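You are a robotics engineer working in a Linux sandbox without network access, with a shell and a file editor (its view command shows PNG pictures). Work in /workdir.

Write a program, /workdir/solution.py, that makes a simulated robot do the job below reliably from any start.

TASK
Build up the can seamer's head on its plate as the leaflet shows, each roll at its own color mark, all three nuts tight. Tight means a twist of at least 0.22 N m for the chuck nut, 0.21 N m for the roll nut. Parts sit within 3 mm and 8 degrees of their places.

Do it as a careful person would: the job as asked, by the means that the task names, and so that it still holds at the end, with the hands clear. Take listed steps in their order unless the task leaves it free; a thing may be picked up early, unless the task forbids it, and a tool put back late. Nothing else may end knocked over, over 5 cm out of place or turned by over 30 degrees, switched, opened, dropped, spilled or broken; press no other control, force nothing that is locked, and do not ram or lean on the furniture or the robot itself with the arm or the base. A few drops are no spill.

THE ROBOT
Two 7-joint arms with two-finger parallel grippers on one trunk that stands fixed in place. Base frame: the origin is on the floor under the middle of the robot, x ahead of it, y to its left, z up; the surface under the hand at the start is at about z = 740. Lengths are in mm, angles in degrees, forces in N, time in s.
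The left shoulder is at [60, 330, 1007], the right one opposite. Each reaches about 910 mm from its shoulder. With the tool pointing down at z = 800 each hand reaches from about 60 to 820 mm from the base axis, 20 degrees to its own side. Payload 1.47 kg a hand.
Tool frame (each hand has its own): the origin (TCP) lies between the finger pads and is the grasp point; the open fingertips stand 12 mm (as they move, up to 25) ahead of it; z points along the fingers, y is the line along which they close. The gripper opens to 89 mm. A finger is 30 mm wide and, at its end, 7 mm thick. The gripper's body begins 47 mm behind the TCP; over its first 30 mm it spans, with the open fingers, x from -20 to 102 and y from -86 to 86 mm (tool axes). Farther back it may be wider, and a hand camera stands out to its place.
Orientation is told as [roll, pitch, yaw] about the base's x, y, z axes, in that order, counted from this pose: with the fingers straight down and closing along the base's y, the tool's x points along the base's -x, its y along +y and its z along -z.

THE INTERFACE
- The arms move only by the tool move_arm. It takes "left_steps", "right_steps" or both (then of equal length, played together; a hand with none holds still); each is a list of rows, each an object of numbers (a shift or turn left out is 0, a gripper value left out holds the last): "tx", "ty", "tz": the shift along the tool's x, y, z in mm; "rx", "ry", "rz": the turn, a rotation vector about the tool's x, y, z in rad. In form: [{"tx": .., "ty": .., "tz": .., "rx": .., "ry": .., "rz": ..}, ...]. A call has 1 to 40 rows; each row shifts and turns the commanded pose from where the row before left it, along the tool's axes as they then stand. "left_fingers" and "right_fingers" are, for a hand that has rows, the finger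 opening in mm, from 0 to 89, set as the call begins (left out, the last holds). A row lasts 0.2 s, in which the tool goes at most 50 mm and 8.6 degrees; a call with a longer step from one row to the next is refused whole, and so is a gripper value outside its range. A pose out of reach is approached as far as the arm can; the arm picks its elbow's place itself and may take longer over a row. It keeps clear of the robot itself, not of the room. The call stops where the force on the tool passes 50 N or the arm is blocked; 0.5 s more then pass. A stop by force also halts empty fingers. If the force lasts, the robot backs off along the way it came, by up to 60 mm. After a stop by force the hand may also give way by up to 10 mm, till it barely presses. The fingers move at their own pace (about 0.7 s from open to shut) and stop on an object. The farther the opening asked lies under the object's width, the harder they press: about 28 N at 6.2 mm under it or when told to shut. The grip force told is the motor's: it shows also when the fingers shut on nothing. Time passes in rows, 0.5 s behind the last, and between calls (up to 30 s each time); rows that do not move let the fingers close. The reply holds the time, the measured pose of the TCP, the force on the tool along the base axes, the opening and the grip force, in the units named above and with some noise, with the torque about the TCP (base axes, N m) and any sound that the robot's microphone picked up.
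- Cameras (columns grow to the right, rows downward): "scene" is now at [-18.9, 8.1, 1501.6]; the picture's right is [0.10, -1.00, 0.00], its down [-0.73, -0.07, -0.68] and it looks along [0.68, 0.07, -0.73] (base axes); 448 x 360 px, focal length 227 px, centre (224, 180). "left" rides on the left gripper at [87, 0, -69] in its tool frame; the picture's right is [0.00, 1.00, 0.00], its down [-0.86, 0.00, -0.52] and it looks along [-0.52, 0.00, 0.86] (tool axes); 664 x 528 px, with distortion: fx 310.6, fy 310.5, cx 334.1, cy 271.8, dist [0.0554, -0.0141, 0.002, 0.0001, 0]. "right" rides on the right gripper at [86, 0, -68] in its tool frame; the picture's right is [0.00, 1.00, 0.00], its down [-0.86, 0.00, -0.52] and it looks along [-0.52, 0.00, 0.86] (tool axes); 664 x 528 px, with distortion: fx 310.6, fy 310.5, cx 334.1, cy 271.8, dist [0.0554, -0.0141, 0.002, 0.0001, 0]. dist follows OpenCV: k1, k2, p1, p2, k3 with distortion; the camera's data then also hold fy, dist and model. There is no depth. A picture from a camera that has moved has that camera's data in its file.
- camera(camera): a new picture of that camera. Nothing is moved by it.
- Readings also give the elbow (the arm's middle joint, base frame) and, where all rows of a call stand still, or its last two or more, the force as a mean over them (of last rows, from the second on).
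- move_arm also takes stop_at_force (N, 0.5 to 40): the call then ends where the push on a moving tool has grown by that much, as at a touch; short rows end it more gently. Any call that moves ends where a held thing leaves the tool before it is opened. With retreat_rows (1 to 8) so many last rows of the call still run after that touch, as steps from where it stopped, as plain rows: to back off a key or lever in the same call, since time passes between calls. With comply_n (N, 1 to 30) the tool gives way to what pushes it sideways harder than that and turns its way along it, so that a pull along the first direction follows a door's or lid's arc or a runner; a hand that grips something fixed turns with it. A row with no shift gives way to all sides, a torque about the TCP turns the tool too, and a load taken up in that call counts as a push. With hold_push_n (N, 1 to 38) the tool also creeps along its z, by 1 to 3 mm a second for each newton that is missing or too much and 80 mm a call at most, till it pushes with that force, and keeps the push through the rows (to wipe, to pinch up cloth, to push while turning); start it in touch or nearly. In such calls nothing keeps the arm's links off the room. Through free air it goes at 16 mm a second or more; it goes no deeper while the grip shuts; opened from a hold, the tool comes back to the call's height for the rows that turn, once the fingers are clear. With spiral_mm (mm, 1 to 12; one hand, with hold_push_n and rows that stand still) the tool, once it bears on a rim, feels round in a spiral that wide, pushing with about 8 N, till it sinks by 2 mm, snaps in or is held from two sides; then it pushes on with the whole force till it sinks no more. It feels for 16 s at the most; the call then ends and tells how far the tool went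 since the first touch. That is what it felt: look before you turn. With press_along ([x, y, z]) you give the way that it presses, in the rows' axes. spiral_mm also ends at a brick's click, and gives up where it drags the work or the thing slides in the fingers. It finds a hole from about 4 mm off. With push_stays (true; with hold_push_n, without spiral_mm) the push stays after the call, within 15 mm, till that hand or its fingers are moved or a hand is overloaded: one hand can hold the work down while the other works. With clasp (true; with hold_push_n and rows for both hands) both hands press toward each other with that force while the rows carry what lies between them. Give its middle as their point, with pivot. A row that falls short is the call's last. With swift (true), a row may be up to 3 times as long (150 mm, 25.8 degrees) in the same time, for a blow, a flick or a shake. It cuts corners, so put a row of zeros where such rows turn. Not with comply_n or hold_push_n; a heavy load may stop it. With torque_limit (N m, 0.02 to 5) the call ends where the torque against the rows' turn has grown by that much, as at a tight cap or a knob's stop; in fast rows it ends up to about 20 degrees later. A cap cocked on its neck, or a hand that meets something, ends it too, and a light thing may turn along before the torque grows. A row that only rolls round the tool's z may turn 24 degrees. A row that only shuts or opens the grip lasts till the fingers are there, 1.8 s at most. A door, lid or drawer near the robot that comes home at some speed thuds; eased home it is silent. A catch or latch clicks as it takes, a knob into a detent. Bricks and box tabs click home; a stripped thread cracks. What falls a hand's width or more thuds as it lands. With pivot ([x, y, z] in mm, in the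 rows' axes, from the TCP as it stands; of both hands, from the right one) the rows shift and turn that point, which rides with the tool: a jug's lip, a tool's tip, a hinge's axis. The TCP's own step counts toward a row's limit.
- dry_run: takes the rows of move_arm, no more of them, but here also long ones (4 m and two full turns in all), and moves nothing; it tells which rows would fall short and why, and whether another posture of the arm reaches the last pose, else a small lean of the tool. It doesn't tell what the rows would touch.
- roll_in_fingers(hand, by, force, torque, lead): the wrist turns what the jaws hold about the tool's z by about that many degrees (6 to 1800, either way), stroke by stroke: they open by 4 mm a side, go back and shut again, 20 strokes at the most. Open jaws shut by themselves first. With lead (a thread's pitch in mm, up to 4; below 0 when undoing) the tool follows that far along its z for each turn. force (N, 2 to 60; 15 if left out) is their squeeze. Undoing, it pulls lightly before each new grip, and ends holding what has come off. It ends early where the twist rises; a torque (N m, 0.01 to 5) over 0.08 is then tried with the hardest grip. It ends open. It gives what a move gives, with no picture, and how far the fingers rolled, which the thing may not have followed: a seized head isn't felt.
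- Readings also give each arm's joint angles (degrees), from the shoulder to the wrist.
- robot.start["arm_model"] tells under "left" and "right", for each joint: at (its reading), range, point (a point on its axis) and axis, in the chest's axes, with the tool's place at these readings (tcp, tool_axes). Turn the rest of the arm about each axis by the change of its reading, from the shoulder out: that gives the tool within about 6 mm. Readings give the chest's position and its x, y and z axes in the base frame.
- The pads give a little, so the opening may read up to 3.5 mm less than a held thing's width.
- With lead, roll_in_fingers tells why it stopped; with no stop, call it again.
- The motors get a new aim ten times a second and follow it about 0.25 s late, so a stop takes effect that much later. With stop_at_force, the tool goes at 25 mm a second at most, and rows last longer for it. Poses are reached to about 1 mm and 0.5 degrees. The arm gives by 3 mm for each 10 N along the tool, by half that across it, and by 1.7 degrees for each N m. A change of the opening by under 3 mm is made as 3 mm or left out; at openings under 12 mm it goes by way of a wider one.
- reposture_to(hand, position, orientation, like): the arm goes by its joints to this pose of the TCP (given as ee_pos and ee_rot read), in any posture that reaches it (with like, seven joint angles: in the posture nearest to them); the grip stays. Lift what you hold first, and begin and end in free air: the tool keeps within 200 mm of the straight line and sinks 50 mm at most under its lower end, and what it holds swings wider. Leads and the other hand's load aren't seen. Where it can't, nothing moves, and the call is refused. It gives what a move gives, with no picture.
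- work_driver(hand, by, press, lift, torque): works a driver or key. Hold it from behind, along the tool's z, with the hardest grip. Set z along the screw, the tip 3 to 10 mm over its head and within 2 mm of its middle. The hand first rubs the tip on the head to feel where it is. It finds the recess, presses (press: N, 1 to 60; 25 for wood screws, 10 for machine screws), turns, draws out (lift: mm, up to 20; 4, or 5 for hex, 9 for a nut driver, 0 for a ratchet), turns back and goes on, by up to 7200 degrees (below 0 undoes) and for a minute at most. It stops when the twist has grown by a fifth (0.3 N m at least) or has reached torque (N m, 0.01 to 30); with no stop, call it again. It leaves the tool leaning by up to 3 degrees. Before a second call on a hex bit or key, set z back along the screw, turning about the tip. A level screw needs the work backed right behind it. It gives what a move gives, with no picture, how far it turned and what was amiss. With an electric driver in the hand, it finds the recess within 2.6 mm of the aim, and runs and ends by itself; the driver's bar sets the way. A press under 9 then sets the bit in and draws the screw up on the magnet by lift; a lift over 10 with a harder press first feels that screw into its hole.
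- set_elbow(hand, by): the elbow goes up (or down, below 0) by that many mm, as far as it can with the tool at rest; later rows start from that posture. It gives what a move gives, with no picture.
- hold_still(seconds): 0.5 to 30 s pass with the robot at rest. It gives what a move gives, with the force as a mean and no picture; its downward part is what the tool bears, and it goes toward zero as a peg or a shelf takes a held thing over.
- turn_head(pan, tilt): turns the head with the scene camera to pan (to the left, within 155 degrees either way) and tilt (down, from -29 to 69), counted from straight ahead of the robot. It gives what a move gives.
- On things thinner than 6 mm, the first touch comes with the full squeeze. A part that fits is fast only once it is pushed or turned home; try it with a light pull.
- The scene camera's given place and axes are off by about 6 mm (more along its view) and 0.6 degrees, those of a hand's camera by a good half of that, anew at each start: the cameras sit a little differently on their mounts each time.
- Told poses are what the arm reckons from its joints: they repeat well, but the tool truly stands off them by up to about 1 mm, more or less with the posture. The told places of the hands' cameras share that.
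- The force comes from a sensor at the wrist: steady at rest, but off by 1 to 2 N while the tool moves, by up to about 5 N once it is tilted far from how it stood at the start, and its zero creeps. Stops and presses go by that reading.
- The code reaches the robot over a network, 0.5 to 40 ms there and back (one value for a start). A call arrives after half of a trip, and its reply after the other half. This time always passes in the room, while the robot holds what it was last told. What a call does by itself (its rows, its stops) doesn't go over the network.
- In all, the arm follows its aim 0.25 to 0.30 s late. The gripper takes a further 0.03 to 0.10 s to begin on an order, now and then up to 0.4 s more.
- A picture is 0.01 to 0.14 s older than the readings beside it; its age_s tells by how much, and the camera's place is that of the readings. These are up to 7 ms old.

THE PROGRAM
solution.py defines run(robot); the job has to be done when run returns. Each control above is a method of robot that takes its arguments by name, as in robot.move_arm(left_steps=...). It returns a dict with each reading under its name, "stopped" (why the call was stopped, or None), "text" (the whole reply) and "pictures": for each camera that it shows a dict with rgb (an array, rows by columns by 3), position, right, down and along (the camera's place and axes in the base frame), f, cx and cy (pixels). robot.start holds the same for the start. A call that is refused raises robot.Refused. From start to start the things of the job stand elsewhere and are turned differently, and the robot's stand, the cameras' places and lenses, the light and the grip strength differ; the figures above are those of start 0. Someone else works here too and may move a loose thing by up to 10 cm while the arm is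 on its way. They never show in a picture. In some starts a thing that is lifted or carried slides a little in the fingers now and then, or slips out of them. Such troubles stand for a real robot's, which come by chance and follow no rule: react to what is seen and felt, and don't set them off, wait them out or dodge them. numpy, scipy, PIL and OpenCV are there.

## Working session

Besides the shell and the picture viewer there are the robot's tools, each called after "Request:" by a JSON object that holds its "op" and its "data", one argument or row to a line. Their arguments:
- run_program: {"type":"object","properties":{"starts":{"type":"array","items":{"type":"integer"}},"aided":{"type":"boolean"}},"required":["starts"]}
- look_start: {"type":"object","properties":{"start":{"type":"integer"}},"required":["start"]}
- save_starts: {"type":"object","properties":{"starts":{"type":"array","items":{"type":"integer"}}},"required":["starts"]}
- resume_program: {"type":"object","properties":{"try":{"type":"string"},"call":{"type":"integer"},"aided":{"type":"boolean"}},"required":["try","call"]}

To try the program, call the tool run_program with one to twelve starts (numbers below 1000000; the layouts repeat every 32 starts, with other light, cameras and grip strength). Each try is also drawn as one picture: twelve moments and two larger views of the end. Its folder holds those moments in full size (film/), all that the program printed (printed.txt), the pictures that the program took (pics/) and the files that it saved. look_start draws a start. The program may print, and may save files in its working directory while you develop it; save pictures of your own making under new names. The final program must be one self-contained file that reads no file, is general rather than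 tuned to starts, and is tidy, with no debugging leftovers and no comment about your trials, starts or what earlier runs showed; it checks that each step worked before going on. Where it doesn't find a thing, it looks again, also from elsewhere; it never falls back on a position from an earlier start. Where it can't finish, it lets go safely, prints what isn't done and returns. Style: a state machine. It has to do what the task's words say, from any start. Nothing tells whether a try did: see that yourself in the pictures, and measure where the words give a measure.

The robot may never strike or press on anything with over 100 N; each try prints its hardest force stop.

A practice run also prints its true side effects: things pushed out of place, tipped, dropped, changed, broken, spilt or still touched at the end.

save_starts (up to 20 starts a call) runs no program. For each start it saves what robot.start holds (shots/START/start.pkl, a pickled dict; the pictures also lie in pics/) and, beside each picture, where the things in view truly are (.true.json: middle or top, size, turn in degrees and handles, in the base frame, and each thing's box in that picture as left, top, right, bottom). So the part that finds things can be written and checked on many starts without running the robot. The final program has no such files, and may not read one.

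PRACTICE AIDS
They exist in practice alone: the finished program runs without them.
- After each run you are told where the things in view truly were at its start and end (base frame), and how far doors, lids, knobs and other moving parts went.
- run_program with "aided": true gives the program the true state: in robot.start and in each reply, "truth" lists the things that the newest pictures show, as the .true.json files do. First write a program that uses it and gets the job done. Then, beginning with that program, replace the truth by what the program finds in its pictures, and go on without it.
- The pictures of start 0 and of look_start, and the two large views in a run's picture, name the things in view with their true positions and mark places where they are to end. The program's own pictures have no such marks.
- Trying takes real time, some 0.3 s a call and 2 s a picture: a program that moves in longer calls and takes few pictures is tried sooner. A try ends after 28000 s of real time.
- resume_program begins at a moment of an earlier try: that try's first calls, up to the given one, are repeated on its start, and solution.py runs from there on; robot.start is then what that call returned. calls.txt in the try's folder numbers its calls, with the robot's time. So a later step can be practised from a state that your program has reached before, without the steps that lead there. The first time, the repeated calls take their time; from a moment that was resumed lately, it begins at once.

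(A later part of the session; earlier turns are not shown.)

```bash
cd /workdir; cat src/b_vision.py
```

```text
# -------------------------------------------------------------------- vision

def camera_pose(picture):
    u, _, vt = np.linalg.svd(np.array([picture["right"], picture["down"], picture["along"]], float).T)
    return pose_at(picture["position"], u @ vt)


class View:
    """One picture with its camera; mount corrects the camera's told place (mm) and aim (degrees)."""

    def __init__(self, picture, told, mount=np.zeros(6), blockers=()):
        self.image, self.told = np.asarray(picture["rgb"], np.float32), told
        self.focal = np.array([picture["f"], picture.get("fy", picture["f"])], float)
        self.centre = np.array([picture["cx"], picture["cy"]], float)
        self.lens = np.array(picture.get("dist", np.zeros(5)), float)
        self.blockers = list(blockers)
        self.remount(mount)

    def remount(self, mount):
        self.mount = mount
        self.pose = self.told @ pose_at(mount[:3], turn(1, mount[3:]))
        self.eye = self.pose[:3, 3]

    def lower(self, height):
        """Corrects a picture that was taken lower than it was told."""
        self.told = shifted(self.told, -height * UP)
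        self.blockers = [(Thing(thing.shape, shifted(thing.pose, -height * UP)), margin) for thing, margin in self.blockers]
        self.remount(self.mount)

    def project(self, points):
        seen = (points - self.eye) @ self.pose[:3, :3]
        x, y = (np.clip(seen[..., k] / np.maximum(seen[..., 2], 1), -1.6, 1.6) for k in (0, 1))
        k1, k2, p1, p2, k3 = self.lens
        r2 = np.minimum(x * x + y * y, 2.5)
        scale = 1 + r2 * (k1 + r2 * (k2 + r2 * k3))
        return self.centre + self.focal * np.stack([x * scale + 2 * p1 * x * y + p2 * (r2 + 2 * x * x),
                                                    y * scale + 2 * p2 * x * y + p1 * (r2 + 2 * y * y)], -1)

    def rays(self, pixels):
        matrix = np.array([[self.focal[0], 0, self.centre[0]], [0, self.focal[1], self.centre[1]], [0, 0, 1]])
        flat = cv2.undistortPoints(np.array(pixels, float).reshape(-1, 1, 2), matrix, self.lens)[:, 0]
        return (np.c_[flat, np.ones(len(flat))] @ self.pose[:3, :3].T).reshape(*np.shape(pixels)[:-1], 3)

    def on_level(self, rays, height):
        return self.eye + rays * (height - self.eye[2]) / np.minimum(rays[..., 2:], -1e-3)

    def inside(self, pixels, border=3):
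        return ((pixels >= border) & (pixels < np.array(self.image.shape[1::-1]) - border)).all(-1)


def sample(image, pixels, mode=cv2.INTER_LINEAR):
    return cv2.remap(image, np.asarray(pixels, np.float32), None, mode)


def find_edges(view, pixels, normals, reach):
    """Offset along each normal to the likeliest edge within reach (px), and that edge's strength."""
    offsets = np.arange(-reach - 2, reach + 2.01, 0.25)
    line, along = pixels[:, None] + normals[:, None] * offsets[:, None], normals[:, None, ::-1] * [1, -1]
    profile = sum(sample(view.image, line + k * along, cv2.INTER_CUBIC) for k in (-1, 0, 1)) / 3
    # The lens blurs in linear light, so only there is an edge steepest at its true place.
    profile = np.maximum(profile, 1)
    level = profile.mean(1, keepdims=True)
    profile = (profile / level) ** 2.2 * level / 2.2
    slope = 4 * np.linalg.norm(gaussian_filter1d(profile, 2, axis=1, order=1), axis=2)
    before, here, after, offsets = slope[:, :-2], slope[:, 1:-1], slope[:, 2:], offsets[1:-1]
    peaks = (here > before) & (here >= after) & (np.abs(offsets) <= reach)
    best = np.arange(len(pixels)), np.argmax(peaks * here * np.exp(-0.5 * (offsets / reach) ** 2), 1)
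    a, b, c = before[best], here[best], after[best]
    return offsets[best[1]] + 0.125 * (a - c) / np.minimum(a - 2 * b + c, -1e-6), b * peaks[best]


def fit_edges(views, thing, slack, reaches, axes=np.eye(3), others=(), mount_slack=np.zeros(6)):
    """Moves the thing, and if allowed the camera's mount, till its edges lie on those in the pictures.

    slack holds the expected errors along and about the axes; the result is the share of edges found.
    """
    spread = np.r_[slack, mount_slack].astype(float)
    free = np.flatnonzero(spread)
    first, middle, mount, change, support = thing.pose, thing.middle, views[0].mount, np.zeros(12), 0.0

    def apply(delta):
        spin = turn(1, axes @ delta[3:6])
        thing.pose = pose_at(middle + axes @ delta[:3] - spin @ middle, spin) @ first
        if spread[6:].any():
            for view in views:
                view.remount(mount + delta[6:])

    for reach in reaches:
        matches = []
        for view in views:
            spacing = max(1.5, 4 * np.linalg.norm(view.eye - middle) / view.focal[0])
            points, tangents = thing.edges(view.eye, spacing, view.blockers + [(other, 0.0) for other in others])
            pixels = view.project(carry(thing.pose, points))
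            normals = unit(view.project(carry(thing.pose, points + 0.1 * tangents)) - pixels)[:, ::-1] * [1, -1]
            keep = view.inside(pixels)
            if keep.sum() > 5:
                offsets, strength = find_edges(view, pixels[keep], normals[keep], reach)
                found = pixels[keep] + normals[keep] * offsets[:, None]
                matches.append((view, points[keep], normals[keep], found, np.clip((strength - 1.5) / 6, 0, 1)))
        if not matches:
            return 0.0
        trust = np.concatenate([match[4] for match in matches])

        def misses(delta):
            apply(delta)
            return np.concatenate([((view.project(carry(thing.pose, points)) - found) * normals).sum(1)
                                   for view, points, normals, found, _ in matches])

        miss = misses(change)
        slopes = np.stack([(misses(change + 0.01 * np.eye(12)[k]) - miss) / 0.01 for k in free], 1)
        step = np.zeros(len(free))
        for _ in range(5):
            weights = 0.5 * trust / (1 + (4 * (miss + slopes @ step) / reach) ** 2)
            step = -np.linalg.solve(slopes.T @ (slopes * weights[:, None]) + np.diag(spread[free] ** -2),
                                    slopes.T @ (miss * weights) + change[free] / spread[free] ** 2)
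        change[free] += step
        support = np.mean(trust * np.exp(-0.5 * (misses(change) / 0.7) ** 2))
    return support


def surest(things):
    return max(things, key=lambda thing: thing.score)


def free_sight(view, rays, blockers):
    clear = np.ones(rays.shape[:-1], bool)
    for blocker, margin in blockers:
        clear &= np.isinf(blocker.entry(view.eye, rays, margin))
    return clear


def pixel_grid(left, top, right, bottom, step):
    return np.stack(np.meshgrid(np.arange(left, right, step), np.arange(top, bottom, step)), -1)


def over_table(spots):
    return (np.abs(spots[..., 0] - 620) < 370) & (np.abs(spots[..., 1]) < 640)


def colour_masks(view):
    """The pixels of each colour, judged against the table's green so that the light doesn't matter."""
    rows, columns = view.image.shape[:2]
    rays = view.rays(pixel_grid(4, 4, columns, rows, 8))
    logs = np.log(cv2.GaussianBlur(view.image, (0, 0), 0.7) + 6)
    table = logs[4::8, 4::8][over_table(view.on_level(rays, TABLE)) & free_sight(view, rays, view.blockers)]
    greenness = table[:, 1] - (table[:, 0] + table[:, 2]) / 2
    table = table[(greenness > 0.1) & (greenness < 0.4)]
    reference = np.median(table, 0) if len(table) > 20 else np.log([85, 115, 92])
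    red, green, blue = np.moveaxis(logs - reference, -1, 0)
    red, blue, bright = red - green, blue - green, (red + green + blue) / 3
    grey = (red > 0.17) & (red < 0.45) & (blue > 0.02) & (blue < 0.45)
    return {"pale": grey & (bright > 0.05),
            "grey": grey & (bright > -0.75) & (bright < 0.3),
            "black": (grey & (bright < -0.1)) | ((bright < -0.8) & (red > 0.08) & (red < 0.6) & (blue > 0)),
            "blue": (blue > 0.45) & (red < 0.12),
            "gold": (blue < -0.62) & (red > 0.25) & (red < 0.75),
            "bronze": (red > 0.42) & (red < 1.1) & (blue < -0.08) & (blue > -0.75),
            "red": (red > 0.9) & (blue > -0.45)}


def match_outline(view, mask, height, centre, span, yaws, weights):
    """Best level pose, near centre, for a pattern of weights(x, y) laid over a mask seen from above."""
    cell = 3.0
    steps = np.arange(-span - 260, span + 260, cell)
    grid = np.stack(np.broadcast_arrays(centre[0] + steps[:, None], centre[1] + steps, height), -1)
    above = sample(2 * mask.astype(np.float32) - 1, view.project(grid))
    above *= free_sight(view, grid - view.eye, view.blockers)
    allowed = (np.abs(steps[:, None]) <= span) & (np.abs(steps) <= span)
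    x, y = np.meshgrid(*[np.arange(-84, 85) * cell] * 2, indexing="ij")
    best = -np.inf, None
    for yaw in yaws:
        cos, sin = turn(yaw)[:2, 0]
        pattern = weights(cos * x + sin * y, cos * y - sin * x).astype(np.float32)
        scores = cv2.filter2D(above, -1, pattern / np.abs(pattern).sum(), borderType=cv2.BORDER_CONSTANT) * allowed
        if scores.max() > best[0]:
            best = scores.max(), pose_at(grid[np.unravel_index(scores.argmax(), scores.shape)], turn(yaw))
    return best


def find_plate(view, centre, span):
    """The plate as a grey rectangle with table round it, or None."""
    def weights(x, y):
        beyond = np.maximum(np.abs(x) - 60, np.abs(y) - 95)
        return 1.0 * ((beyond < 0) & (beyond > -25)) - 1.0 * ((beyond > 0) & (beyond < 18))

    score, pose = match_outline(view, colour_masks(view)["grey"], PLATE_TOP, centre, span, range(-40, 41, 2), weights)
    return Thing(PLATE, pose, score) if score > 0.4 else None


def find_leaflet(view, plate):
    """The leaflet, by the pale foot of its page somewhere behind the plate, or None."""
    def weights(x, y):
        foot = np.sign(x - 4.5) * (np.abs(x - 4.5) < 12) * (np.abs(y) < 210)
        return foot - 1.0 * ((x > 0) & (x < 30) & (np.abs(np.abs(y) - 228) < 12))

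    score, pose = match_outline(view, colour_masks(view)["pale"], TABLE, carry(plate.pose, [220, 0, 0]), 150,
                                range(-20, 21), weights)
    return Thing(LEAFLET, pose @ pose_at([0, 0, 0], turn(LEAFLET_LEAN, [0, 1, 0])), score) if score > 0.35 else None


def gold_side(view, plate):
    """+1 if the gold mark is on the plate's left and the blue one on its right, -1 if the reverse, 0 if unseen."""
    masks, votes = colour_masks(view), 0.0
    for side in (1, -1):
        label = [[-60, side * y, z] for y in range(40, 80, 2) for z in (-9, -7.5, -6, -4.5)]
        pixels = view.project(carry(plate.pose, label))[None]
        gold, blue = (sample(masks[colour].astype(np.float32), pixels).mean() for colour in ("gold", "blue"))
        votes += side * (gold - blue)
    return int(np.sign(votes)) if abs(votes) > 0.25 else 0


def match_colour(view, evidence, part, span):
    """Slides a part by up to span to where its colour fills it and ends round it.

    evidence is +1 on that colour, -1 off it and 0 where hidden; returns the agreement and the share in sight.
    """
    middle = part.middle
    scale = view.focal[0] / ((middle - view.eye) @ view.pose[:3, 2])
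    corners = view.project(part.skin)
    low, high = corners.min(0) - 6 * scale - 2, corners.max(0) + 6 * scale + 2
    step = max(1.0, scale)
    pixels = pixel_grid(*low, *high, step)
    rays = view.rays(pixels)
    depth = part.entry(view.eye, rays)
    own = np.isfinite(depth)
    band = np.isfinite(part.entry(view.eye, rays, 4.0)) & np.isinf(part.entry(view.eye, rays, 1.2))
    if part.shape.colour == "pale":
        # Bright metal mirrors the table in its walls, so only the faces count.
        hits = view.eye + rays * np.where(own, depth, 0)[..., None]
        own &= part.distance(hits + 0.5 * UP) > 0.4
        for hole in part.shape.holes:
            in_hole = own & (hole.distance(carry(inverse(part.pose), hits)) < 0.01)
            own, band = own & ~in_hole, band | in_hole
    pattern = ((own / max(own.sum(), 1) - band / max(band.sum(), 1)) / 2).astype(np.float32)
    pad = int(span * scale / step)
    around = sample(evidence, pixel_grid(*(low - pad * step), *(high + pad * step), step))
    scores = cv2.matchTemplate(around, pattern, cv2.TM_CCORR)
    row, column = np.unravel_index(scores.argmax(), scores.shape)
    in_sight = np.abs(around[row:row + len(own), column:column + own.shape[1]] * pattern).sum()
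    pixel = view.project(middle) + (np.array([column, row]) - pad) * step
    part.pose = shifted(part.pose, view.on_level(view.rays(pixel), middle[2]) - middle) if pad else part.pose
    return scores.max(), in_sight


def fit_loose(view, evidence, shape, rest, spot, blockers):
    """The part of this shape, lying so, that best explains a patch of colour at a spot on the table, or None."""
    lying = Thing(shape, pose_at([0, 0, 0], turn(rest, [1, 0, 0]))).laid_at(spot)
    period = shape.period if rest % 180 == 0 else 180 if shape.two_faced else 360
    guesses = [lying.turned(turn(yaw)) for yaw in range(0, int(period) or 1, 10)]
    for guess in guesses:
        guess.score = match_colour(view, evidence, guess, 18)[0]
    part = surest(guesses)
    if part.score < 0.25:
        return None
    match_colour(view, evidence, part, 6)
    ways = [part.turned(turn(period * share)) for share in ([0, 0.5] if period else [0])]
    for way in ways:
        scale = view.focal[0] / np.linalg.norm(way.middle - view.eye)
        support = fit_edges([view], way, [2, 2, 0, 0, 0, 10 if period else 0],
                            (2 + 2 * scale, 2 + scale, 2, 1.5), others=blockers)
        agreement, in_sight = match_colour(view, evidence, way, 0)
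        way.score = (agreement / in_sight + support) / 2 if in_sight > 0.75 else 0.0
    return surest(ways)


def find_parts(view, shapes, tumbled, fixtures):
    """The parts of these shapes on the table in this picture; those of the tumbled shapes may lie any way."""
    rows, columns = view.image.shape[:2]
    rays = view.rays(pixel_grid(1, 1, columns + 1, rows + 1, 3))
    spots = view.on_level(rays, TABLE)
    sight = free_sight(view, rays, view.blockers + [(thing, 3.0) for thing in fixtures])
    sight &= over_table(spots) & (np.linalg.norm(spots - view.eye, axis=-1) < 620)
    sight = sight.repeat(3, 0).repeat(3, 1)[:rows, :columns]
    masks, found = colour_masks(view), []
    for colour in dict.fromkeys(shape.colour for shape in shapes):
        evidence = ((2.0 * masks[colour] - 1) * sight).astype(np.float32)
        patches = cv2.morphologyEx((evidence > 0).astype(np.uint8), cv2.MORPH_CLOSE, np.ones((3, 3)))
        _, _, stats, middles = cv2.connectedComponentsWithStats(patches)
        for area, middle in zip(stats[1:, cv2.CC_STAT_AREA], middles[1:]):
            spot = view.on_level(view.rays(middle), TABLE + 12)
            area = area * ((spot - view.eye) @ view.pose[:3, 2] / view.focal[0]) ** 2
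            for shape in shapes:
                rests = [rest for rest in shape.rests if shape in tumbled and not (shape.two_faced and rest == 180)]
                if shape.colour == colour and (0.1 if rests else 0.25) < area / (4 * shape.solids[0].half[:2].prod()) < 4:
                    found += [fit_loose(view, evidence, shape, rest, spot, fixtures) for rest in [0] + rests]
    parts = []
    for part in sorted(filter(None, found), key=lambda part: -part.score):
        sure = part.score > (0.7 if part.shape.colour == "pale" else 0.52)
        if sure and all(other.distance(part.middle) > 6 for other in parts):
            parts.append(part)
    return parts


def fit_held(view, part, axes, others):
    """Finds where a part sits between the fingers, whose axes are given; returns the share of edges found."""
    first, spin = part.pose, 4 if part.shape.period else 0
    middle = carry(first, [0, 0, part.shape.tips + 3])

    def guess(slack, across=0, along=0, swing=0):
        swung = turn(swing, axes[:, 1])
        twin = Thing(part.shape, pose_at(middle + axes @ [across, 0, along] - swung @ middle, swung) @ first)
        twin.score = fit_edges([view], twin, slack, (8, 6, 4, 3, 2, 2), axes, others)
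        return twin

    best = guess([2, 0.5, 0, 0, 0, spin])
    if best.score < 0.4 or gap(best.pose, first) > 1.6:
        # It may have slid down the pads, or along them in any way and swung between them.
        slid = surest(guess([0.6, 0.5, 4, 0, 0, spin], 0, along) for along in (-4, 0, 4, 8))
        swung = surest(guess([4, 0.5, 4, 0.3, 10, 2 * spin], *start)
                       for start in product((0, -4, 4), (0, -4, 4, 8), (0, -14, 14)))
        best = slid if slid.score > best.score - 0.02 else best
        best = swung if swung.score > best.score + 0.1 else best
        part.pose = best.pose
    return best.score


def fit_on_post(view, shape, seat, travel, others):
    """The part as it sits on its post, anywhere from its seat up to travel above."""
    best = None
    for height in np.arange(0, travel + 2, 3.0):
        part = Thing(shape, shifted(seat, height * UP))
        part.score = fit_edges([view], part, [0.3, 0.3, 3, 0, 0, 1 if shape.period else 0], (4, 3, 2, 2), others=others)
        if best is None or part.score > best.score + 0.02:
            best = part
    return best
```

```bash
cd /workdir; cat src/c_motion.py; cat src/d_plan.py
```

```text
# -------------------------------------------------------------------- motion

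FINGERS_DOWN = np.diag([-1.0, 1.0, -1.0])
WIDE_OPEN = 89
TRAVEL_LEVEL = PLATE_TOP + 72   # above everything that can stand on the plate
LOOK_LEVEL = TABLE + 72         # above everything that can stand on the table
WRIST_RANGE = 148.0             # either way from the camera facing away from the shoulder


class Dropped(Exception):
    """The part is no longer between the fingers."""


class Hindered(Exception):
    """A move did not end where it should."""


def tool_pose(position, yaw, pitch=0.0, roll=0.0):
    return pose_at(position, Rotation.from_euler("xyz", [roll, pitch, yaw], degrees=True).as_matrix() @ FINGERS_DOWN)


def angles_of(pose):
    """Yaw, pitch and roll of a tool pose."""
    return Rotation.from_matrix(pose[:3, :3] @ FINGERS_DOWN).as_euler("xyz", degrees=True)[::-1].copy()


def grip_on(shape, yaw, tilt):
    """The tool's pose in a part's frame; a tilted hand takes it nearer to the pads' lower corner."""
    axes, lean = tool_pose([0, 0, 0], yaw, tilt)[:3, :3], np.sin(np.radians(tilt))
    aside = np.clip(25 * lean, -8, 8)
    tips = shape.tips + (15 - abs(aside)) * abs(lean)
    return pose_at(tips * UP + axes @ [aside, 0, -tip_reach(shape.girth)], axes)


def eased(count):
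    """Shares of a way, one a row, that start and end gently."""
    steps = np.minimum(np.minimum(np.arange(1, count + 1), np.arange(count, 0, -1)), 3)
    return np.cumsum(steps) / steps.sum()


class Arm:
    """One arm with its gripper and camera."""

    def __init__(self, robot, side):
        self.robot, self.side = robot, side
        self.sign = 1 if side == "left" else -1
        self.shoulder = np.array([60.0, 330.0 * self.sign, 1007.0])
        self.reading = robot.start
        self.height_error = 0.0    # of the told poses
        self.mount = np.zeros(6)
        self.plate = None          # the plate's pose as this arm finds it
        self.held = None           # the part in the fingers, posed in the tool frame
        self.girth = 0.0           # its width there
        self.failures = []         # tool poses that were tried in vain
        self.aim = self.pose
        self.camera = inverse(self.pose) @ camera_pose(robot.start["pictures"][side])

    def read(self, name):
        return np.array(self.reading[f"{self.side}_{name}"], float)

    @property
    def pose(self):
        return tool_pose(self.read("ee_pos") - self.height_error * UP, *self.read("ee_rot")[::-1])

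    @property
    def hand(self):
        return Thing(hand_shape(round(float(self.read("gripper_width")))), self.pose)

    @property
    def load(self):
        return Thing(self.held.shape, self.pose @ self.held.pose)

    def look(self):
        picture = self.robot.camera(camera=self.side)["pictures"][self.side]
        return View(picture, self.pose @ self.camera, self.mount, [(self.hand, 1.0)])

    def heading(self, position):
        return bearing(position[:2] - self.shoulder[:2])

    def wrist(self, pose):
        """How far a pose turns the wrist from the middle of its range."""
        return wrapped(angles_of(pose)[0] - self.heading(pose[:3, 3]) - 180)

    def facing(self, position, wrist, pitch=0.0):
        return tool_pose(position, self.heading(position) + 180 + wrist, pitch)

    def slack(self, pose):
        """How much farther the arm could stretch at a pose."""
        back = self.shoulder - carry(pose, [0, 0, -247])
        along = back @ pose[:3, 2]
        return 648.9 - np.hypot(along, np.sqrt(back @ back - along ** 2) - 76)

    def within_reach(self, pose, margin):
        """The pose, drawn toward the shoulder as far as needed."""
        inward = unit((self.shoulder - pose[:3, 3]) * [1, 1, 0])
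        return shifted(pose, inward * 1.1 * max(0.0, margin - self.slack(pose)))

    def at_level(self, pose, level):
        """The pose, raised or lowered till the lowest point of the hand and its load is at a level."""
        lowest = carry(pose, hand_skin(20))[:, 2].min()
        if self.held:
            lowest = min(lowest, carry(pose, self.held.skin)[:, 2].min())
        return shifted(pose, (level - lowest) * UP)

    def note(self, reply, trust=1.0):
        """Takes in a reply; trust is how far the commanded pose is drawn to the measured one."""
        self.reading = reply
        error = inverse(self.aim) @ self.pose
        if reply["stopped"]:
            trust = 1.0
        spin = Rotation.from_matrix(error[:3, :3]).as_rotvec()
        self.aim = self.aim @ pose_at(trust * error[:3, 3], Rotation.from_rotvec(trust * spin).as_matrix())
        if self.held and self.is_empty():
            raise Dropped(f"the {self.held.shape.name} slipped out")

    def is_empty(self):
        return self.read("gripper_width") < self.girth / 2 - 1

    def move(self, poses, trust=0.0, fingers=None, **options):
        """Runs through poses, one a row; returns why it stopped early, if it did."""
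        if fingers is not None:
            options[f"{self.side}_fingers"] = float(fingers)
        for start in range(0, len(poses), 40):
            rows, aim = [], self.aim
            for pose in poses[start:start + 40]:
                step, aim = inverse(aim) @ pose, pose
                values = np.r_[step[:3, 3], Rotation.from_matrix(step[:3, :3]).as_rotvec()].round(6)
                rows.append(dict(zip(("tx", "ty", "tz", "rx", "ry", "rz"), values.tolist())))
            reply = self.robot.move_arm(**{f"{self.side}_steps": rows}, **options)
            self.aim = aim
            self.note(reply, trust if start + 40 >= len(poses) else 0.0)
            if reply["stopped"]:
                return reply["stopped"]
        return None

    def set_fingers(self, opening):
        self.move([self.aim], fingers=min(opening, WIDE_OPEN))

    def line(self, start, end, start_wrist, pace):
        """Eased poses along a straight line, with the wrist turning the way that stays in its range."""
        first, last = angles_of(start), angles_of(end)
        first[0] = self.heading(start[:3, 3]) + 180 + start_wrist
        last[0] = self.heading(end[:3, 3]) + 180 + self.wrist(end)
        shift, swing = end[:3, 3] - start[:3, 3], last - first
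        shares = eased(int(max(np.linalg.norm(shift) / pace, np.linalg.norm(swing) / 7.8)) + 3)
        margin = min(self.slack(start), self.slack(end), 15)
        return [self.within_reach(tool_pose(start[:3, 3] + share * shift, *(first + share * swing)), margin)
                for share in shares] + [end]

    @property
    def winding(self):
        """The wrist's present turn, which may be over half a round."""
        joint = self.sign * self.read("joint angles")[6]
        return joint + wrapped(self.wrist(self.aim) - joint)

    def glide(self, *waypoints, pace=36.0, fingers=None):
        """Moves through free air."""
        poses, start, wrist = [], self.aim, self.winding
        for end in waypoints:
            poses += self.line(start, end, wrist, pace)
            start, wrist = end, self.wrist(end)
        stopped = self.move(poses + [start], 0.4, fingers)
        if stopped or np.linalg.norm(self.pose[:3, 3] - start[:3, 3]) > 4 or abs(self.wrist(self.pose) - wrist) > 4:
            self.aim = self.pose
            self.failures.append(start)
            raise Hindered(stopped or "the arm fell short")

    def rise(self):
        """Straight up to the travel level, if below it."""
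        for _ in range(2):
            height = self.at_level(self.pose, TRAVEL_LEVEL)[2, 3] - self.pose[2, 3]
            if height > 3:
                shares = [*eased(int(height / 20) + 3), 1]
                if self.move([shifted(self.aim, share * height * UP) for share in shares], 1.0):
                    raise Hindered("the hand could not rise")

    def travel(self, target, fingers=None):
        """Up, over everything and down to a pose."""
        self.rise()
        above = self.at_level(target, TRAVEL_LEVEL)
        self.glide(*([above, target] if above[2, 3] > target[2, 3] + 3 else [target]), fingers=fingers)

    def feel_to(self, target, force, pace):
        """Moves slowly in a straight line; returns whether it was stopped by a touch."""
        shift = target[:3, 3] - self.aim[:3, 3]
        count = int(np.linalg.norm(shift) / pace) + 1
        poses = [shifted(target, -shift * left / count) for left in range(count - 1, -1, -1)]
        return bool(self.move(poses, stop_at_force=force))

    def press_down(self, poses, force, **options):
        """Keeps a downward push through the poses."""
        self.move(poses, 1.0, hold_push_n=force, press_along=(-UP @ self.aim[:3, :3]).tolist(), **options)

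    def let_go(self, play):
        self.held = None
        self.set_fingers(self.girth + play)

    def set_posture(self):
        """Brings the elbow up and the upper arm to lean forward, far from the ends of the shoulder's joints."""
        _, lean, twist = self.read("joint angles")[:3]
        if lean < 0 or abs(twist) > 45:
            like = [-self.sign * self.heading(self.pose[:3, 3]), 15, 0, 95, 0, 70, self.sign * self.wrist(self.pose)]
            self.note(self.robot.reposture_to(hand=self.side, position=self.read("ee_pos").tolist(),
                                              orientation=self.read("ee_rot").tolist(), like=[float(a) for a in like]))


# ------------------------------------------------------------------ planning

YAWS = range(0, 360, 10)
PITCHES = range(-35, 61, 5)   # below these the camera would meet the table, above them the wrist
APPROACH_PLAY = (14, 7)   # how much wider than a part the fingers come down: roomy, narrow
RELEASE_PLAY = 7


@dataclass(eq=False)
class Step:
    """One part of the leaflet's sequence, with heights counted from the plate's top."""
    shape: Shape
    y: float
    seat: float
    ledge: float         # the lowest edge on which it can catch
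    post: float
    pitch: float = 0.0   # of a nut's thread
    twist: float = 0.0   # at which a nut is tight, in N m

    def pose(self, plate):
        return plate @ pose_at([0, self.y, self.seat])


def leaflet_steps(gold):
    """The leaflet's sequence; gold is the side of the plate, +1 for the left, that bears the gold mark."""
    steps = [Step(SPACER, 0, 0, 17.5, 55), Step(CHUCK, 0, 19, 35.4, 55), Step(CHUCK_NUT, 0, 36, 55, 55, 1.5, 0.22)]
    for shapes, *measures in (((ARM, ARM), 0, 18.5, 24), ((BUSHING, BUSHING), 14, 43, 60),
                              ((GOLD_ROLL, BLUE_ROLL), 18.5, 37, 60), ((COLLAR, COLLAR), 37, 43, 60),
                              ((ROLL_NUT, ROLL_NUT), 45, 60, 60, 1.25, 0.21)):
        steps += [Step(shape, side * STUD_Y, *measures) for shape, side in zip(shapes, (gold, -gold))]
    return steps


@dataclass(eq=False)
class Grip:
    """A way to take a part: by which arm, how, and whether it can go straight onto the plate so."""
    cost: float
    arm: Arm = None
    part: Thing = None
    tool: np.ndarray = None   # in the part's frame
    girth: float = 0.0
    play: float = 0.0
    direct: bool = False


def clearance(points, obstacles):
    """Least distance from the points to any of the obstacles, each less its margin."""
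    least = 20.0
    for obstacle, margin in obstacles:
        near = points[np.linalg.norm(points - obstacle.pose[:3, 3], axis=1) < obstacle.shape.extent + 20]
        if len(near):
            least = min(least, obstacle.distance(near).min() - margin)
    return least


def pose_cost(arm, tool, opening, obstacles):
    """How awkward it is to come straight down to a tool pose; infinite if it can't be done."""
    slack = min(arm.slack(tool), arm.slack(shifted(tool, (TRAVEL_LEVEL + 40 - tool[2, 3]) * UP)))
    wrist = abs(arm.wrist(tool))
    across = arm.sign * (arm.plate[1, 3] - tool[1, 3])
    inward = tool[:2, 2] @ unit(arm.shoulder[:2] - tool[:2, 3])
    if slack < 2 or wrist > WRIST_RANGE or across > 200 or inward > 0.6:
        return np.inf
    points = carry(tool, hand_skin(round(min(opening, WIDE_OPEN))))
    room = 3 * clearance(points, obstacles)
    if room < 3 or points[:, 2].min() < TABLE + 1:
        return np.inf
    room = min(room, *(clearance(points + height * UP, obstacles) for height in (6, 22, 45)))
    if room < 1:
        return np.inf
    cramped = 400 - np.linalg.norm(tool[:2, 3] - arm.shoulder[:2])
    failed = sum(gap(tool, other) < 10 and np.trace(tool[:3, :3].T @ other[:3, :3]) > 2.9 for other in arm.failures)
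    return (0.5 * max(0, 22 - slack) + 0.1 * max(0, wrist - 110) + 0.1 * max(0, cramped) + 40 * max(0, inward - 0.3)
            + 2 * max(0, 9 - room) + 0.005 * wrist + 25 * failed)


def yaw_costs(arm, shape, pose, tilt, play, obstacles):
    return np.array([pose_cost(arm, pose @ grip_on(shape, yaw, tilt), shape.girth + play, obstacles) for yaw in YAWS])


def alike_turns(shape):
    """The turns about its axis that leave a part fitting its place."""
    return range(0, 360, int(shape.period) or YAWS.step)


def plan_grip(arms, part, around, step=None, mounted=None):
    """The best grip on a loose part; with a step, preferably one that also suits its place on the plate."""
    if part.rest:
        return plan_turning(arms, part, around)
    shape, best = part.shape, Grip(np.inf)
    # An arm is steadiest when the fingers close along its length.
    style = 3 * np.abs(np.cos(np.radians(YAWS))) if shape is ARM else np.zeros(len(YAWS))
    for tilt, play, arm in product(sorted(range(-35, 36, 5), key=abs), APPROACH_PLAY, arms):
        basic = 0.8 * abs(tilt) + (APPROACH_PLAY[0] - play)
        if basic >= best.cost:
            continue
        taking = basic + style + yaw_costs(arm, shape, part.pose, tilt, play, around)
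        options = [(taking + 30, False)]
        if step and abs(tilt) <= 10 and np.isfinite(taking).any():
            placing = yaw_costs(arm, shape, step.pose(arm.plate), tilt, RELEASE_PLAY, mounted)
            placing = np.min([np.roll(placing, spin // YAWS.step) for spin in alike_turns(shape)], 0)
            options.append((taking + placing, True))
        for costs, direct in options:
            if costs.min() < best.cost:
                best = Grip(costs.min(), arm, part, grip_on(shape, YAWS[costs.argmin()], tilt), shape.girth, play, direct)
    return best


def landing_cost(held, girth, pitch):
    """How poor it is to let a part, posed in the tool frame, go on the table from a hand at this pitch."""
    tool = tool_pose([0, 0, 0], 0, pitch)
    part = Thing(held.shape, tool @ held.pose)
    drop = max(0, part.skin[:, 2].min() - (hand_skin(round(girth)) @ tool[2, :3]).min())
    # From a small tilt it falls upright; from its side it takes one more turn, from its head two.
    outcomes = [(part.tilt / 8) ** 2, 50 + (abs(part.tilt - 92) / 3) ** 2, 100 + (180 - part.tilt) / 3]
    return min(outcomes) + (pitch / 20) ** 2 + (drop / 3) ** 2


def turning_grips(part):
    """Grips across a tipped part's handle, as cost and tool pose, the best first."""
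    handle, grips = part.shape.handle, []
    girth, floor = round(2 * handle.half[0]), part.skin[:, 2].min()
    line = carry(part.pose, handle.centre + np.linspace(-1, 1, 15)[:, None] * handle.half[2] * UP)
    for facing, pitch, aside, depth in product((0, 180), PITCHES, range(-10, 11, 2), (3, 5, 8, 11)):
        axes = tool_pose([0, 0, 0], bearing(part.pose[:, 2]) + facing, pitch)[:3, :3]
        tool = pose_at(line.mean(0) + axes @ [aside, 0, depth - tip_reach(girth)], axes)
        local = carry(inverse(tool), line)
        on_pads = np.mean((np.abs(local[:, 0]) < 14) & (local[:, 2] < tip_reach(girth) - 1))
        if on_pads > 0.6 and carry(tool, hand_skin(girth))[:, 2].min() > floor + 1.5:
            held = Thing(part.shape, inverse(tool) @ part.pose)
            landing = min(landing_cost(held, girth, after) for after in PITCHES)
            grips.append((landing + (pitch / 20) ** 2 + (aside / 5) ** 2 + (11 - depth) / 2 + 20 * (1 - on_pads), tool))
    return sorted(grips, key=lambda grip: grip[0])


def plan_turning(arms, part, around):
    """The best grip by which to turn a tipped part toward upright, about the line along which the fingers close."""
    girth, best = 2 * part.shape.handle.half[0], Grip(np.inf)
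    spins = YAWS[::2] if part.rest == 180 else (0, -12, 12, -24, 24, -36, 36)
    for (basic, level), spin, play, arm in product(turning_grips(part), spins, APPROACH_PLAY, arms):
        basic += APPROACH_PLAY[0] - play + (0 if part.rest == 180 else abs(spin) / 2)
        if basic < best.cost:
            grip = pose_at([0, 0, 0], turn(spin)) @ inverse(part.pose) @ level
            cost = basic + pose_cost(arm, part.pose @ grip, girth + play, around + [(part, 0.0)])
            if cost < best.cost:
                best = Grip(cost, arm, part, grip, girth, play)
    return best


def best_release(arm, tools, obstacles):
    """The least awkward of some tool poses in which to let the held part go, and its cost."""
    costs = [pose_cost(arm, tool, arm.girth + RELEASE_PLAY, obstacles) + 0.02 * abs(arm.wrist(tool) - arm.winding)
             for tool in tools]
    return tools[np.argmin(costs)], min(costs)


def plan_set_down(arm, taker, obstacles):
    """A tool pose that puts the held part on a roomy spot of the table, in easy reach of the taker; or None."""
    spots = np.array([[x, arm.plate[1, 3] + y, TABLE] for x in range(400, 700, 20) for y in range(-300, 301, 20)], float)
    room = np.min([obstacle.distance(spots + 4 * UP) for obstacle, _ in obstacles], 0) - arm.held.shape.solids[0].half[0]
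    costs = np.maximum(0, 75 - room) + 0.03 * np.linalg.norm(spots - arm.pose[:3, 3], axis=1)
    for user in (arm, taker):
        costs += np.maximum(0, np.abs(np.linalg.norm(spots[:, :2] - user.shoulder[:2], axis=1) - 530) - 110)
        costs += np.maximum(0, user.sign * (user.plate[1, 3] - spots[:, 1]) - 150)
    best, least = None, np.inf
    for pitch, index in product(PITCHES, np.argsort(costs)[:40:2]):
        basic = landing_cost(arm.held, arm.girth, pitch) + 0.3 * costs[index]
        if basic < least and room[index] > 15:
            level = arm.at_level(tool_pose(spots[index], 0, pitch), TABLE + 1.5)
            tool, cost = best_release(arm, [tool_pose(level[:3, 3], yaw, pitch) for yaw in YAWS[::2]], obstacles)
            if basic + cost < least:
                best, least = tool, basic + cost
    return best
```

```bash
cd /workdir; cat src/e_job.py
```

```text
# ------------------------------------------------------------- state machine

TIGHTEN_TO = 0.30      # N m, as far as the grip allows
TWIST_DOUBT = 0.025    # N m, of the wrist's reading
SEATED = 3.0           # how far above its seat a part may seem to be
PATIENCE = 70          # states that one step may pass through


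class State(Enum):
    SURVEY = auto()
    CHOOSE = auto()
    SEARCH = auto()
    APPROACH = auto()
    PICK = auto()
    SET_DOWN = auto()
    FIT = auto()
    CHECK = auto()
    TIGHTEN = auto()
    RECOVER = auto()
    FINISH = auto()
    END = auto()


class Job:
    """Each state is the method of that name; it does its work, checks it and returns the next state."""

    def __init__(self, robot):
        self.robot = robot
        self.arms = [Arm(robot, "left"), Arm(robot, "right")]
        self.arm = None            # the one at work; the other is parked
        self.leaflet = None
        self.todo, self.done = leaflet_steps(1), []
        self.loose = []            # parts believed to lie about
        self.tumbled = set()       # shapes of which one may have tipped over
        self.grip = None
        self.on_post = None        # the present step's part, once it has been let go there
        self.last_place = None     # where the part that is wanted was last known to be
        self.twist = None          # that the present nut has borne, once it has been turned
        self.effort = 0

    def run(self):
        state = State.SURVEY
        while state is not State.END:
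            self.effort += 1
            if self.effort > PATIENCE:
                state = State.FINISH
            try:
                state = getattr(self, state.name.lower())()
            except (Dropped, Hindered, self.robot.Refused) as trouble:
                print(f"{state.name}: {trouble}")
                state = State.END if state is State.FINISH else State.RECOVER
        for step in self.todo:
            print(f"Not done: the {step.shape.name}" + (", screwed on tight" if step.pitch else ""))
        if not self.todo:
            print("The head is built up and its three nuts are tight.")

    # -- what is known of the table

    def fixtures(self, plate=None):
        plate = self.arm.plate if plate is None else plate
        things = [Thing(PLATE, plate), Thing(PEDESTAL, plate), self.leaflet]
        return things + [Thing(step.shape, step.pose(plate)) for step in self.done]

    def obstacles(self, but=None):
        return ([(thing, 6.0 if thing is self.leaflet else 0.0) for thing in self.fixtures()]
                + [(part, 2.5) for part in self.loose if part is not but])

    def take_in(self, view):
        """Brings the list of loose parts up to date with a picture; returns the parts in it."""
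        wanted = list(dict.fromkeys(step.shape for step in self.todo))
        fixtures = self.fixtures() + [other.hand for other in self.arms if other is not self.arm]
        fixtures += [self.arm.load] if self.arm.held else []
        seen = find_parts(view, wanted, self.tumbled, fixtures)
        for known in self.loose:
            near = [part for part in seen if part.apart(known) < 20]
            for part in near:
                if part.shape.two_faced and part.pose[:3, 2] @ known.pose[:3, 2] < -0.5:
                    part.pose = part.flipped().pose
            if not near and np.linalg.norm(known.middle - view.eye) < 260 and view.inside(view.project(known.skin)).all():
                # Shade can hide a part's colour, but not its edges.
                twin = Thing(known.shape, known.pose)
                twin.score = fit_edges([view], twin, [2, 2, 0, 0, 0, 3], (6, 4, 3, 2, 2), others=fixtures)
                seen += [twin] if twin.score > 0.55 else []

        def outdated(part):
            if part.shape not in wanted or any(part.apart(other) < 20 for other in seen):
                return True
            points = part.skin
            in_sight = view.inside(view.project(points), 12) & (np.linalg.norm(points - view.eye, axis=1) < 400)
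            blockers = view.blockers + [(thing, 4.0) for thing in fixtures + seen]
            return (in_sight & free_sight(view, points - view.eye, blockers)).all()

        self.loose = seen + [part for part in self.loose if not outdated(part)]
        return seen

    def use(self, arm):
        if self.arm not in (None, arm):
            self.park(self.arm)
        self.arm = arm

    def park(self, arm):
        y = arm.shoulder[1] if arm.plate is None else arm.plate[1, 3] + 420 * arm.sign
        arm.travel(arm.facing(np.array([590, y, 1000]), np.clip(arm.winding, -130, 130)), None if arm.held else WIDE_OPEN)
        arm.set_posture()

    def look_from(self, x, y, z, wrist, pitch=0.0):
        arm = self.arm
        arm.travel(arm.within_reach(arm.facing(np.array([x, y, z]), wrist, pitch), 25), WIDE_OPEN)
        return arm.look()

    # -- survey

    def survey(self):
        """Finds the plate, its marks, the leaflet and the parts, and sets both hand cameras true."""
        self.arm = None
        for arm in self.arms:
            self.park(arm)
        picture = self.robot.camera(camera="scene")["pictures"]["scene"]
        plate = find_plate(View(picture, camera_pose(picture)), (620, 0), 330)
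        votes, sights = 0, []
        for arm in self.arms:
            self.use(arm)
            plate, views = self.face_plate(plate)
            if plate is None:
                return State.FINISH
            self.calibrate(plate, views)
            votes += sum(gold_side(view, plate) for view in views)
            leaflet = find_leaflet(views[0], plate)
            if leaflet and (self.leaflet is None or leaflet.score > self.leaflet.score):
                self.leaflet = leaflet
            sights += views
        if not votes or self.leaflet is None:
            self.effort += PATIENCE // 3
            return State.SURVEY
        self.todo = leaflet_steps(np.sign(votes))
        for view in sights:
            self.take_in(view)
        return State.CHOOSE

    def face_plate(self, guess):
        """Looks at the plate's front; without a guess, or if that is wrong, along the whole table."""
        spots = [guess.pose[:2, 3]] if guess else []
        for x, y in spots + [(640, 0), (640, 200 * self.arm.sign), (500, 0)]:
            view = self.look_from(x - 125, y + 30 * self.arm.sign, 1010, -145 * self.arm.sign, -20)
            plate = find_plate(view, (x, y), 220)
            if plate and fit_edges([view], plate, [10, 10, 0, 0, 0, 3], (10, 6, 4, 3, 2)) > 0.15:
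                return plate, [view]
        return None, []

    def calibrate(self, plate, views):
        """Sees the plate from all round to fix its pose and the camera's mount, and feels its height."""
        arm, mount_slack = self.arm, [6, 6, 6, 0.6, 0.6, 0.6]
        x, y = plate.pose[:2, 3] - 30 * unit(plate.pose[:2, 3] - arm.shoulder[:2])
        for wrist, pitch in ((-140, -6), (-55, 0), (35, 6), (125, 0)):
            views.append(self.look_from(x, y, 945, wrist * arm.sign, pitch))
            fit_edges(views, plate, [6, 6, 0, 0, 0, 1], (14, 10, 6, 4), mount_slack=mount_slack)
        corner = carry(plate.pose, [-46, 86 * arm.sign, 15 + tip_reach(0)])
        above = arm.at_level(tool_pose(corner, bearing(plate.pose[:, 0]) + 180), TRAVEL_LEVEL)
        arm.travel(above, 0)
        arm.glide(pose_at(corner, above[:3, :3]), pace=12)
        if not arm.feel_to(shifted(arm.aim, -23 * UP), 4, 0.8):
            raise Hindered("the plate is not where it seemed")
        error = carry(arm.pose, [0, 0, tip_reach(0)])[2] - PLATE_TOP
        if abs(error) > 8:
            raise Hindered("something is in the way on the plate")
        arm.height_error += error
        arm.aim = shifted(arm.aim, -error * UP)
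        for view in views:
            view.lower(error)
        for x, aside, pitch in ((630, 300, -10), (490, 260, 0)):
            views.append(self.look_from(x, plate.pose[1, 3] + aside * arm.sign, 1000, 130 * arm.sign, pitch))
        if fit_edges(views, plate, [3, 3, 0, 0, 0, 1], (8, 6, 4, 3, 2, 2, 1.5), mount_slack=mount_slack) < 0.4:
            raise Hindered("the plate's pictures don't agree")
        arm.mount, arm.plate = views[0].mount, plate.pose

    # -- fetching a part

    def choose(self):
        """Picks the part and the grip for the next step."""
        if not self.todo:
            return State.FINISH
        step = self.todo[0]
        parts = [part for part in self.loose if part.shape is step.shape]
        if not parts:
            return State.SEARCH
        fixed = self.obstacles()[:len(self.fixtures())]
        grips = [plan_grip(self.arms, part, self.obstacles(part), step, fixed) for part in parts]
        self.grip = min(grips, key=lambda grip: grip.cost)
        if self.grip.arm is None:
            # It is hemmed in: make room by moving its nearest neighbour.
            others = [part for part in self.loose if part not in parts and part.apart(parts[0]) < 130]
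            for part in sorted(others, key=parts[0].apart):
                self.grip = plan_grip(self.arms, part, self.obstacles(part))
                if self.grip.arm:
                    return State.APPROACH
            self.last_place = parts[0].pose[:3, 3]
            self.loose = [part for part in self.loose if part not in parts]
            return State.SEARCH
        return State.APPROACH

    def search(self):
        """Looks over the table from many places, beginning where the part was last known to be."""
        middle = self.arm.plate[:3, 3]
        start = middle if self.last_place is None else self.last_place
        spots = [start] + sorted((middle + [x, y, 0] for x in (-190, 30) for y in (-340, -120, 120, 340)),
                                 key=lambda spot: np.linalg.norm(spot - start))
        self.effort += 5
        for x, y, _ in spots:
            self.use(self.arms[0] if y > middle[1] / 2 else self.arms[1])
            y = np.clip(y, middle[1] - 380, middle[1] + 380)
            for wrist in sorted((-120, 0, 120), key=lambda wrist: abs(wrist - self.arm.winding)):
                seen = self.take_in(self.look_from(np.clip(x, 440, 760), y, 960, wrist))
                if any(part.shape is self.todo[0].shape for part in seen):
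                    return State.CHOOSE
        self.tumbled.add(self.todo[0].shape)
        return State.SEARCH

    def approach(self):
        """Goes over the part and makes sure that it, and the room round it, are still there."""
        grip = self.grip
        self.use(grip.arm)
        arm, tool = self.arm, grip.part.pose @ grip.tool
        above = arm.at_level(tool, LOOK_LEVEL)
        if clearance(carry(above, hand_skin(WIDE_OPEN)), self.obstacles(grip.part)) < 10:
            above = arm.within_reach(arm.at_level(tool, TRAVEL_LEVEL), 2)
        arm.travel(above, WIDE_OPEN)
        known, self.last_place = grip.part, grip.part.middle
        seen = [part for part in self.take_in(arm.look()) if part.shape is known.shape and part.apart(known) < 8]
        if not seen:
            self.loose = [part for part in self.loose if part is not known]
            return State.CHOOSE
        part, tool = seen[0], shifted(tool, seen[0].middle - known.middle)
        grip.part, grip.tool = part, inverse(part.pose) @ tool
        spun = wrapped(bearing(part.pose[:, 0]) - bearing(known.pose[:, 0]), part.shape.period or 1)
        turned = max(abs(spun), angle_between(part.pose[:3, 2], known.pose[:3, 2])) > 10
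        blocked = np.isinf(pose_cost(arm, tool, grip.girth + grip.play, self.obstacles(part)))
        return State.CHOOSE if turned or blocked else State.PICK

    def pick(self):
        """Comes down round the part, shuts the fingers, checks the width and lifts."""
        arm, grip, part = self.arm, self.grip, self.grip.part
        tool = part.pose @ grip.tool
        arm.glide(shifted(tool, (arm.aim[2, 3] - tool[2, 3]) * UP), fingers=grip.girth + grip.play)
        if arm.feel_to(tool, 8, 4):
            if arm.pose[2, 3] > tool[2, 3] + 2.5:
                arm.failures.append(tool)
                raise Hindered("the fingers met something on the way down")
            arm.move([shifted(arm.aim, 2 * UP)])
        arm.set_fingers(0)
        if not -4 < arm.read("gripper_width") - grip.girth < 2.5:
            arm.set_fingers(grip.girth + grip.play)
            arm.failures.append(tool)
            raise Hindered(f"the fingers missed the {part.shape.name}")
        self.loose = [other for other in self.loose if other is not part]
        held = Thing(part.shape, inverse(arm.pose) @ part.pose)
        arm.held, arm.girth = Thing(part.shape, shifted(held.pose, held.middle * [0, -1, 0])), grip.girth
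        self.on_post, self.twist = None, None
        arm.rise()
        return State.FIT if grip.direct else State.SET_DOWN

    def look_at_load(self):
        """Measures how the part sits in the fingers; returns the picture, or None if that can't be told."""
        arm = self.arm
        view, load = arm.look(), arm.load
        if fit_held(view, load, arm.pose[:3, :3], self.fixtures()) < 0.35:
            return None
        arm.held = Thing(load.shape, inverse(arm.pose) @ load.pose)
        return view

    def set_down(self):
        """Puts the part on a free spot, as near to upright as the hand can turn it, to be taken afresh."""
        arm = self.arm
        place = self.todo[0].pose(arm.plate)[:3, 3]
        taker = max(self.arms, key=lambda other: other.slack(other.facing(place, 0)))
        for _ in range(4):
            tool, tilt = plan_set_down(arm, taker, self.obstacles()), None
            if tool is None:
                tool = self.grip.part.pose @ self.grip.tool   # back to where it came from
                break
            arm.travel(arm.at_level(tool, TRAVEL_LEVEL))
            tilt, view = arm.load.tilt, self.look_at_load()
            if view:
                self.take_in(view)
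            tool = arm.at_level(tool, TABLE + 1.5)
            room = clearance(carry(tool, arm.held.skin), self.obstacles())
            if abs(arm.load.tilt - tilt) < 6 and room > 8 and np.isfinite(best_release(arm, [tool], self.obstacles())[1]):
                break
        arm.travel(arm.at_level(tool, TRAVEL_LEVEL))
        arm.feel_to(shifted(tool, 8 * UP), 6, 4) or arm.feel_to(shifted(tool, -7 * UP), 4, 1.2)
        self.loose.insert(0, arm.load.settled())
        arm.let_go(APPROACH_PLAY[0])
        arm.rise()
        return State.CHOOSE

    # -- mounting it

    def see_plate(self, view, part):
        """The plate's pose as it shows in one picture, past a part."""
        plate = Thing(PLATE, self.arm.plate)
        fit_edges([view], plate, [1, 1, 0, 0, 0, 0.2], (4, 3, 2, 2), others=self.fixtures()[2:] + [part])
        return plate.pose

    def fit(self):
        """Lines the part up over its post by eye, then lowers it by feel."""
        arm, step = self.arm, self.todo[0]
        seats = [step.pose(arm.plate) @ pose_at([0, 0, 0], turn(spin)) for spin in alike_turns(step.shape)]
        for _ in range(4):
            tool, cost = best_release(arm, [seat @ inverse(arm.held.pose) for seat in seats], self.obstacles())
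            if np.isinf(cost):
                return State.SET_DOWN
            seat, above = inverse(arm.plate) @ tool @ arm.held.pose, arm.at_level(tool, TRAVEL_LEVEL)
            arm.travel(above)
            view = self.look_at_load()
            if view is None:
                return State.SET_DOWN
            tool = self.see_plate(view, arm.load) @ seat @ inverse(arm.held.pose)
            if (gap(tool, above) < 3 and angle_between(tool[:3, 2], above[:3, 2]) < 3
                    and np.isfinite(best_release(arm, [tool], self.obstacles())[1])):
                break
        else:
            return State.SET_DOWN
        rim = step.post - step.seat
        arm.glide(shifted(tool, (arm.aim[2, 3] - tool[2, 3]) * UP), shifted(tool, (rim + 5) * UP), pace=10)
        self.lower(tool, step.ledge - step.seat - 3.5)
        if arm.pose[2, 3] - tool[2, 3] > rim - 3.5:
            arm.rise()
            self.effort += 2
            return State.FIT if self.effort % 3 else State.SET_DOWN
        self.on_post = arm.load
        arm.let_go(RELEASE_PLAY)
        return State.CHECK

    def lower(self, tool, near_enough):
        """Lowers the held part toward a tool pose, feeling round where it catches on the way."""
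        arm = self.arm
        for presses_left in (2, 1, 0):
            arm.feel_to(shifted(arm.aim, (tool[2, 3] - 1.5 - arm.aim[2, 3]) * UP), 8, 2)
            if arm.pose[2, 3] - tool[2, 3] < near_enough or not presses_left:
                return
            arm.press_down([arm.aim] * 3, 12, spiral_mm=3)
            if arm.held.shape.period and arm.pose[2, 3] - tool[2, 3] > near_enough:
                twists = [pose_at([0, 0, 0], turn(angle)) for angle in (2, 4, 6, 4, 2, 0, -2, -4, -6, -4, -2, 0)]
                arm.press_down([arm.load.pose @ twist @ inverse(arm.held.pose) for twist in twists], 10, comply_n=3)

    def see_post(self):
        """The present step's part as it sits on its post, or None."""
        arm, step = self.arm, self.todo[0]
        arm.rise()
        arm.set_fingers(WIDE_OPEN)
        for attempt in range(3):
            if attempt:
                wrist = arm.winding
                view = self.look_from(*step.pose(arm.plate)[:2, 3], 900, wrist + (100 if wrist < 40 else -190))
            else:
                view = arm.look()
            seat = step.pose(self.see_plate(view, Thing(step.shape, step.pose(arm.plate))))
            part = fit_on_post(view, step.shape, seat, step.post - step.seat, self.fixtures())
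            if part.score > 0.45:
                return part
        return None

    def check(self):
        """Sees whether the part that was let go is on its seat, or for a nut on its thread; else takes it off."""
        step, part = self.todo[0], self.see_post()
        self.on_post = part
        if part is None:
            self.last_place = step.pose(self.arm.plate)[:3, 3]
            self.tumbled.add(step.shape)
            return State.SEARCH
        height = part.pose[2, 3] - PLATE_TOP
        seated = height < step.seat + SEATED
        if seated and (not step.pitch or (self.twist or 0) > step.twist + TWIST_DOUBT):
            return self.step_done()
        if seated and self.twist is None:
            # Only a nut that is the wrong way up slides past its thread.
            part = part.flipped()
            self.tumbled.add(step.shape)
        elif step.pitch and height < step.post - 2:
            return State.TIGHTEN
        self.grip = plan_grip([self.arm], part, self.obstacles(), step, self.obstacles())
        if self.grip.arm is None:
            return State.FINISH
        self.arm.travel(self.arm.at_level(part.pose @ self.grip.tool, TRAVEL_LEVEL))
        return State.PICK

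    def step_done(self):
        self.done.append(self.todo.pop(0))
        self.on_post, self.last_place, self.twist, self.effort = None, None, None, 0
        for arm in self.arms:
            arm.failures.clear()
        return State.CHOOSE

    def tighten(self):
        """Runs the nut down its thread; it is done once it is on its seat and holds against the twist."""
        step, nut = self.todo[0], self.on_post
        self.use(max(self.arms, key=lambda arm: min(40, arm.slack(arm.facing(nut.pose[:3, 3], 0))) + (arm is self.arm)))
        arm = self.arm
        place = pose_at([*step.pose(arm.plate)[:2, 3], nut.pose[2, 3]])
        grips = [place @ grip_on(step.shape, arm.heading(place[:3, 3]) + 180, lean) for lean in range(5)]
        tool = next((grip for grip in grips if arm.slack(grip) > 5), grips[-1])
        arm.travel(arm.within_reach(arm.at_level(tool, TRAVEL_LEVEL), 2), step.shape.girth + 12)
        if arm.feel_to(tool, 8, 3):
            raise Hindered("the fingers met something on the way to the nut")
        self.twist, left = 0.0, nut.pose[2, 3] - PLATE_TOP - step.seat
        arm.note(self.robot.roll_in_fingers(hand=arm.side, by=360 * float(np.clip(left / step.pitch + 1.5, 1.5, 5)),
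                                            force=15, torque=step.twist + 0.05, lead=step.pitch))
        if left < SEATED:
            self.twist = self.feel_twist(step.shape)
        return State.CHECK

    def feel_twist(self, shape):
        """Turns the nut on, a degree at a time, in the hardest grip; returns the most twist that it bore."""
        arm, twist = self.arm, 0.0
        idle = arm.read("wrist_torque")[2]
        arm.set_fingers(0)
        for _ in range(15):
            arm.move([arm.aim @ pose_at([0, 0, 0], turn(angle)) for angle in (0.5, 1.0)])
            twist = max(twist, arm.read("wrist_torque")[2] - idle)
            if twist > TIGHTEN_TO:
                break
        arm.set_fingers(shape.girth + 12)
        return twist

    # -- after trouble, and the end

    def recover(self):
        """Gets clear after a drop or a stopped move and takes the work up again."""
        arm = self.arm
        if arm is None or self.leaflet is None or any(other.plate is None for other in self.arms):
            self.effort += PATIENCE // 4
            return State.SURVEY
        if arm.held and arm.is_empty():
            self.tumbled.add(arm.held.shape)
            if gap(arm.pose, self.todo[0].pose(arm.plate)) < 40:
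                self.on_post = arm.load
            self.last_place, arm.held = arm.pose[:3, 3], None
        arm.rise()
        if len(arm.failures) > 2:
            self.park(arm)
        if arm.held:
            return State.SET_DOWN
        if self.on_post:
            return State.CHECK
        self.robot.hold_still(seconds=2)
        self.take_in(self.look_from(*arm.pose[:2, 3], 940, np.clip(arm.winding, -140, 140)))
        return State.CHOOSE

    def finish(self):
        """Puts down what is still held and takes the hands clear."""
        if self.arm and self.arm.held:
            self.set_down()
        if self.arm:
            self.park(self.arm)
        return State.END


def run(robot):
    Job(robot).run()
```

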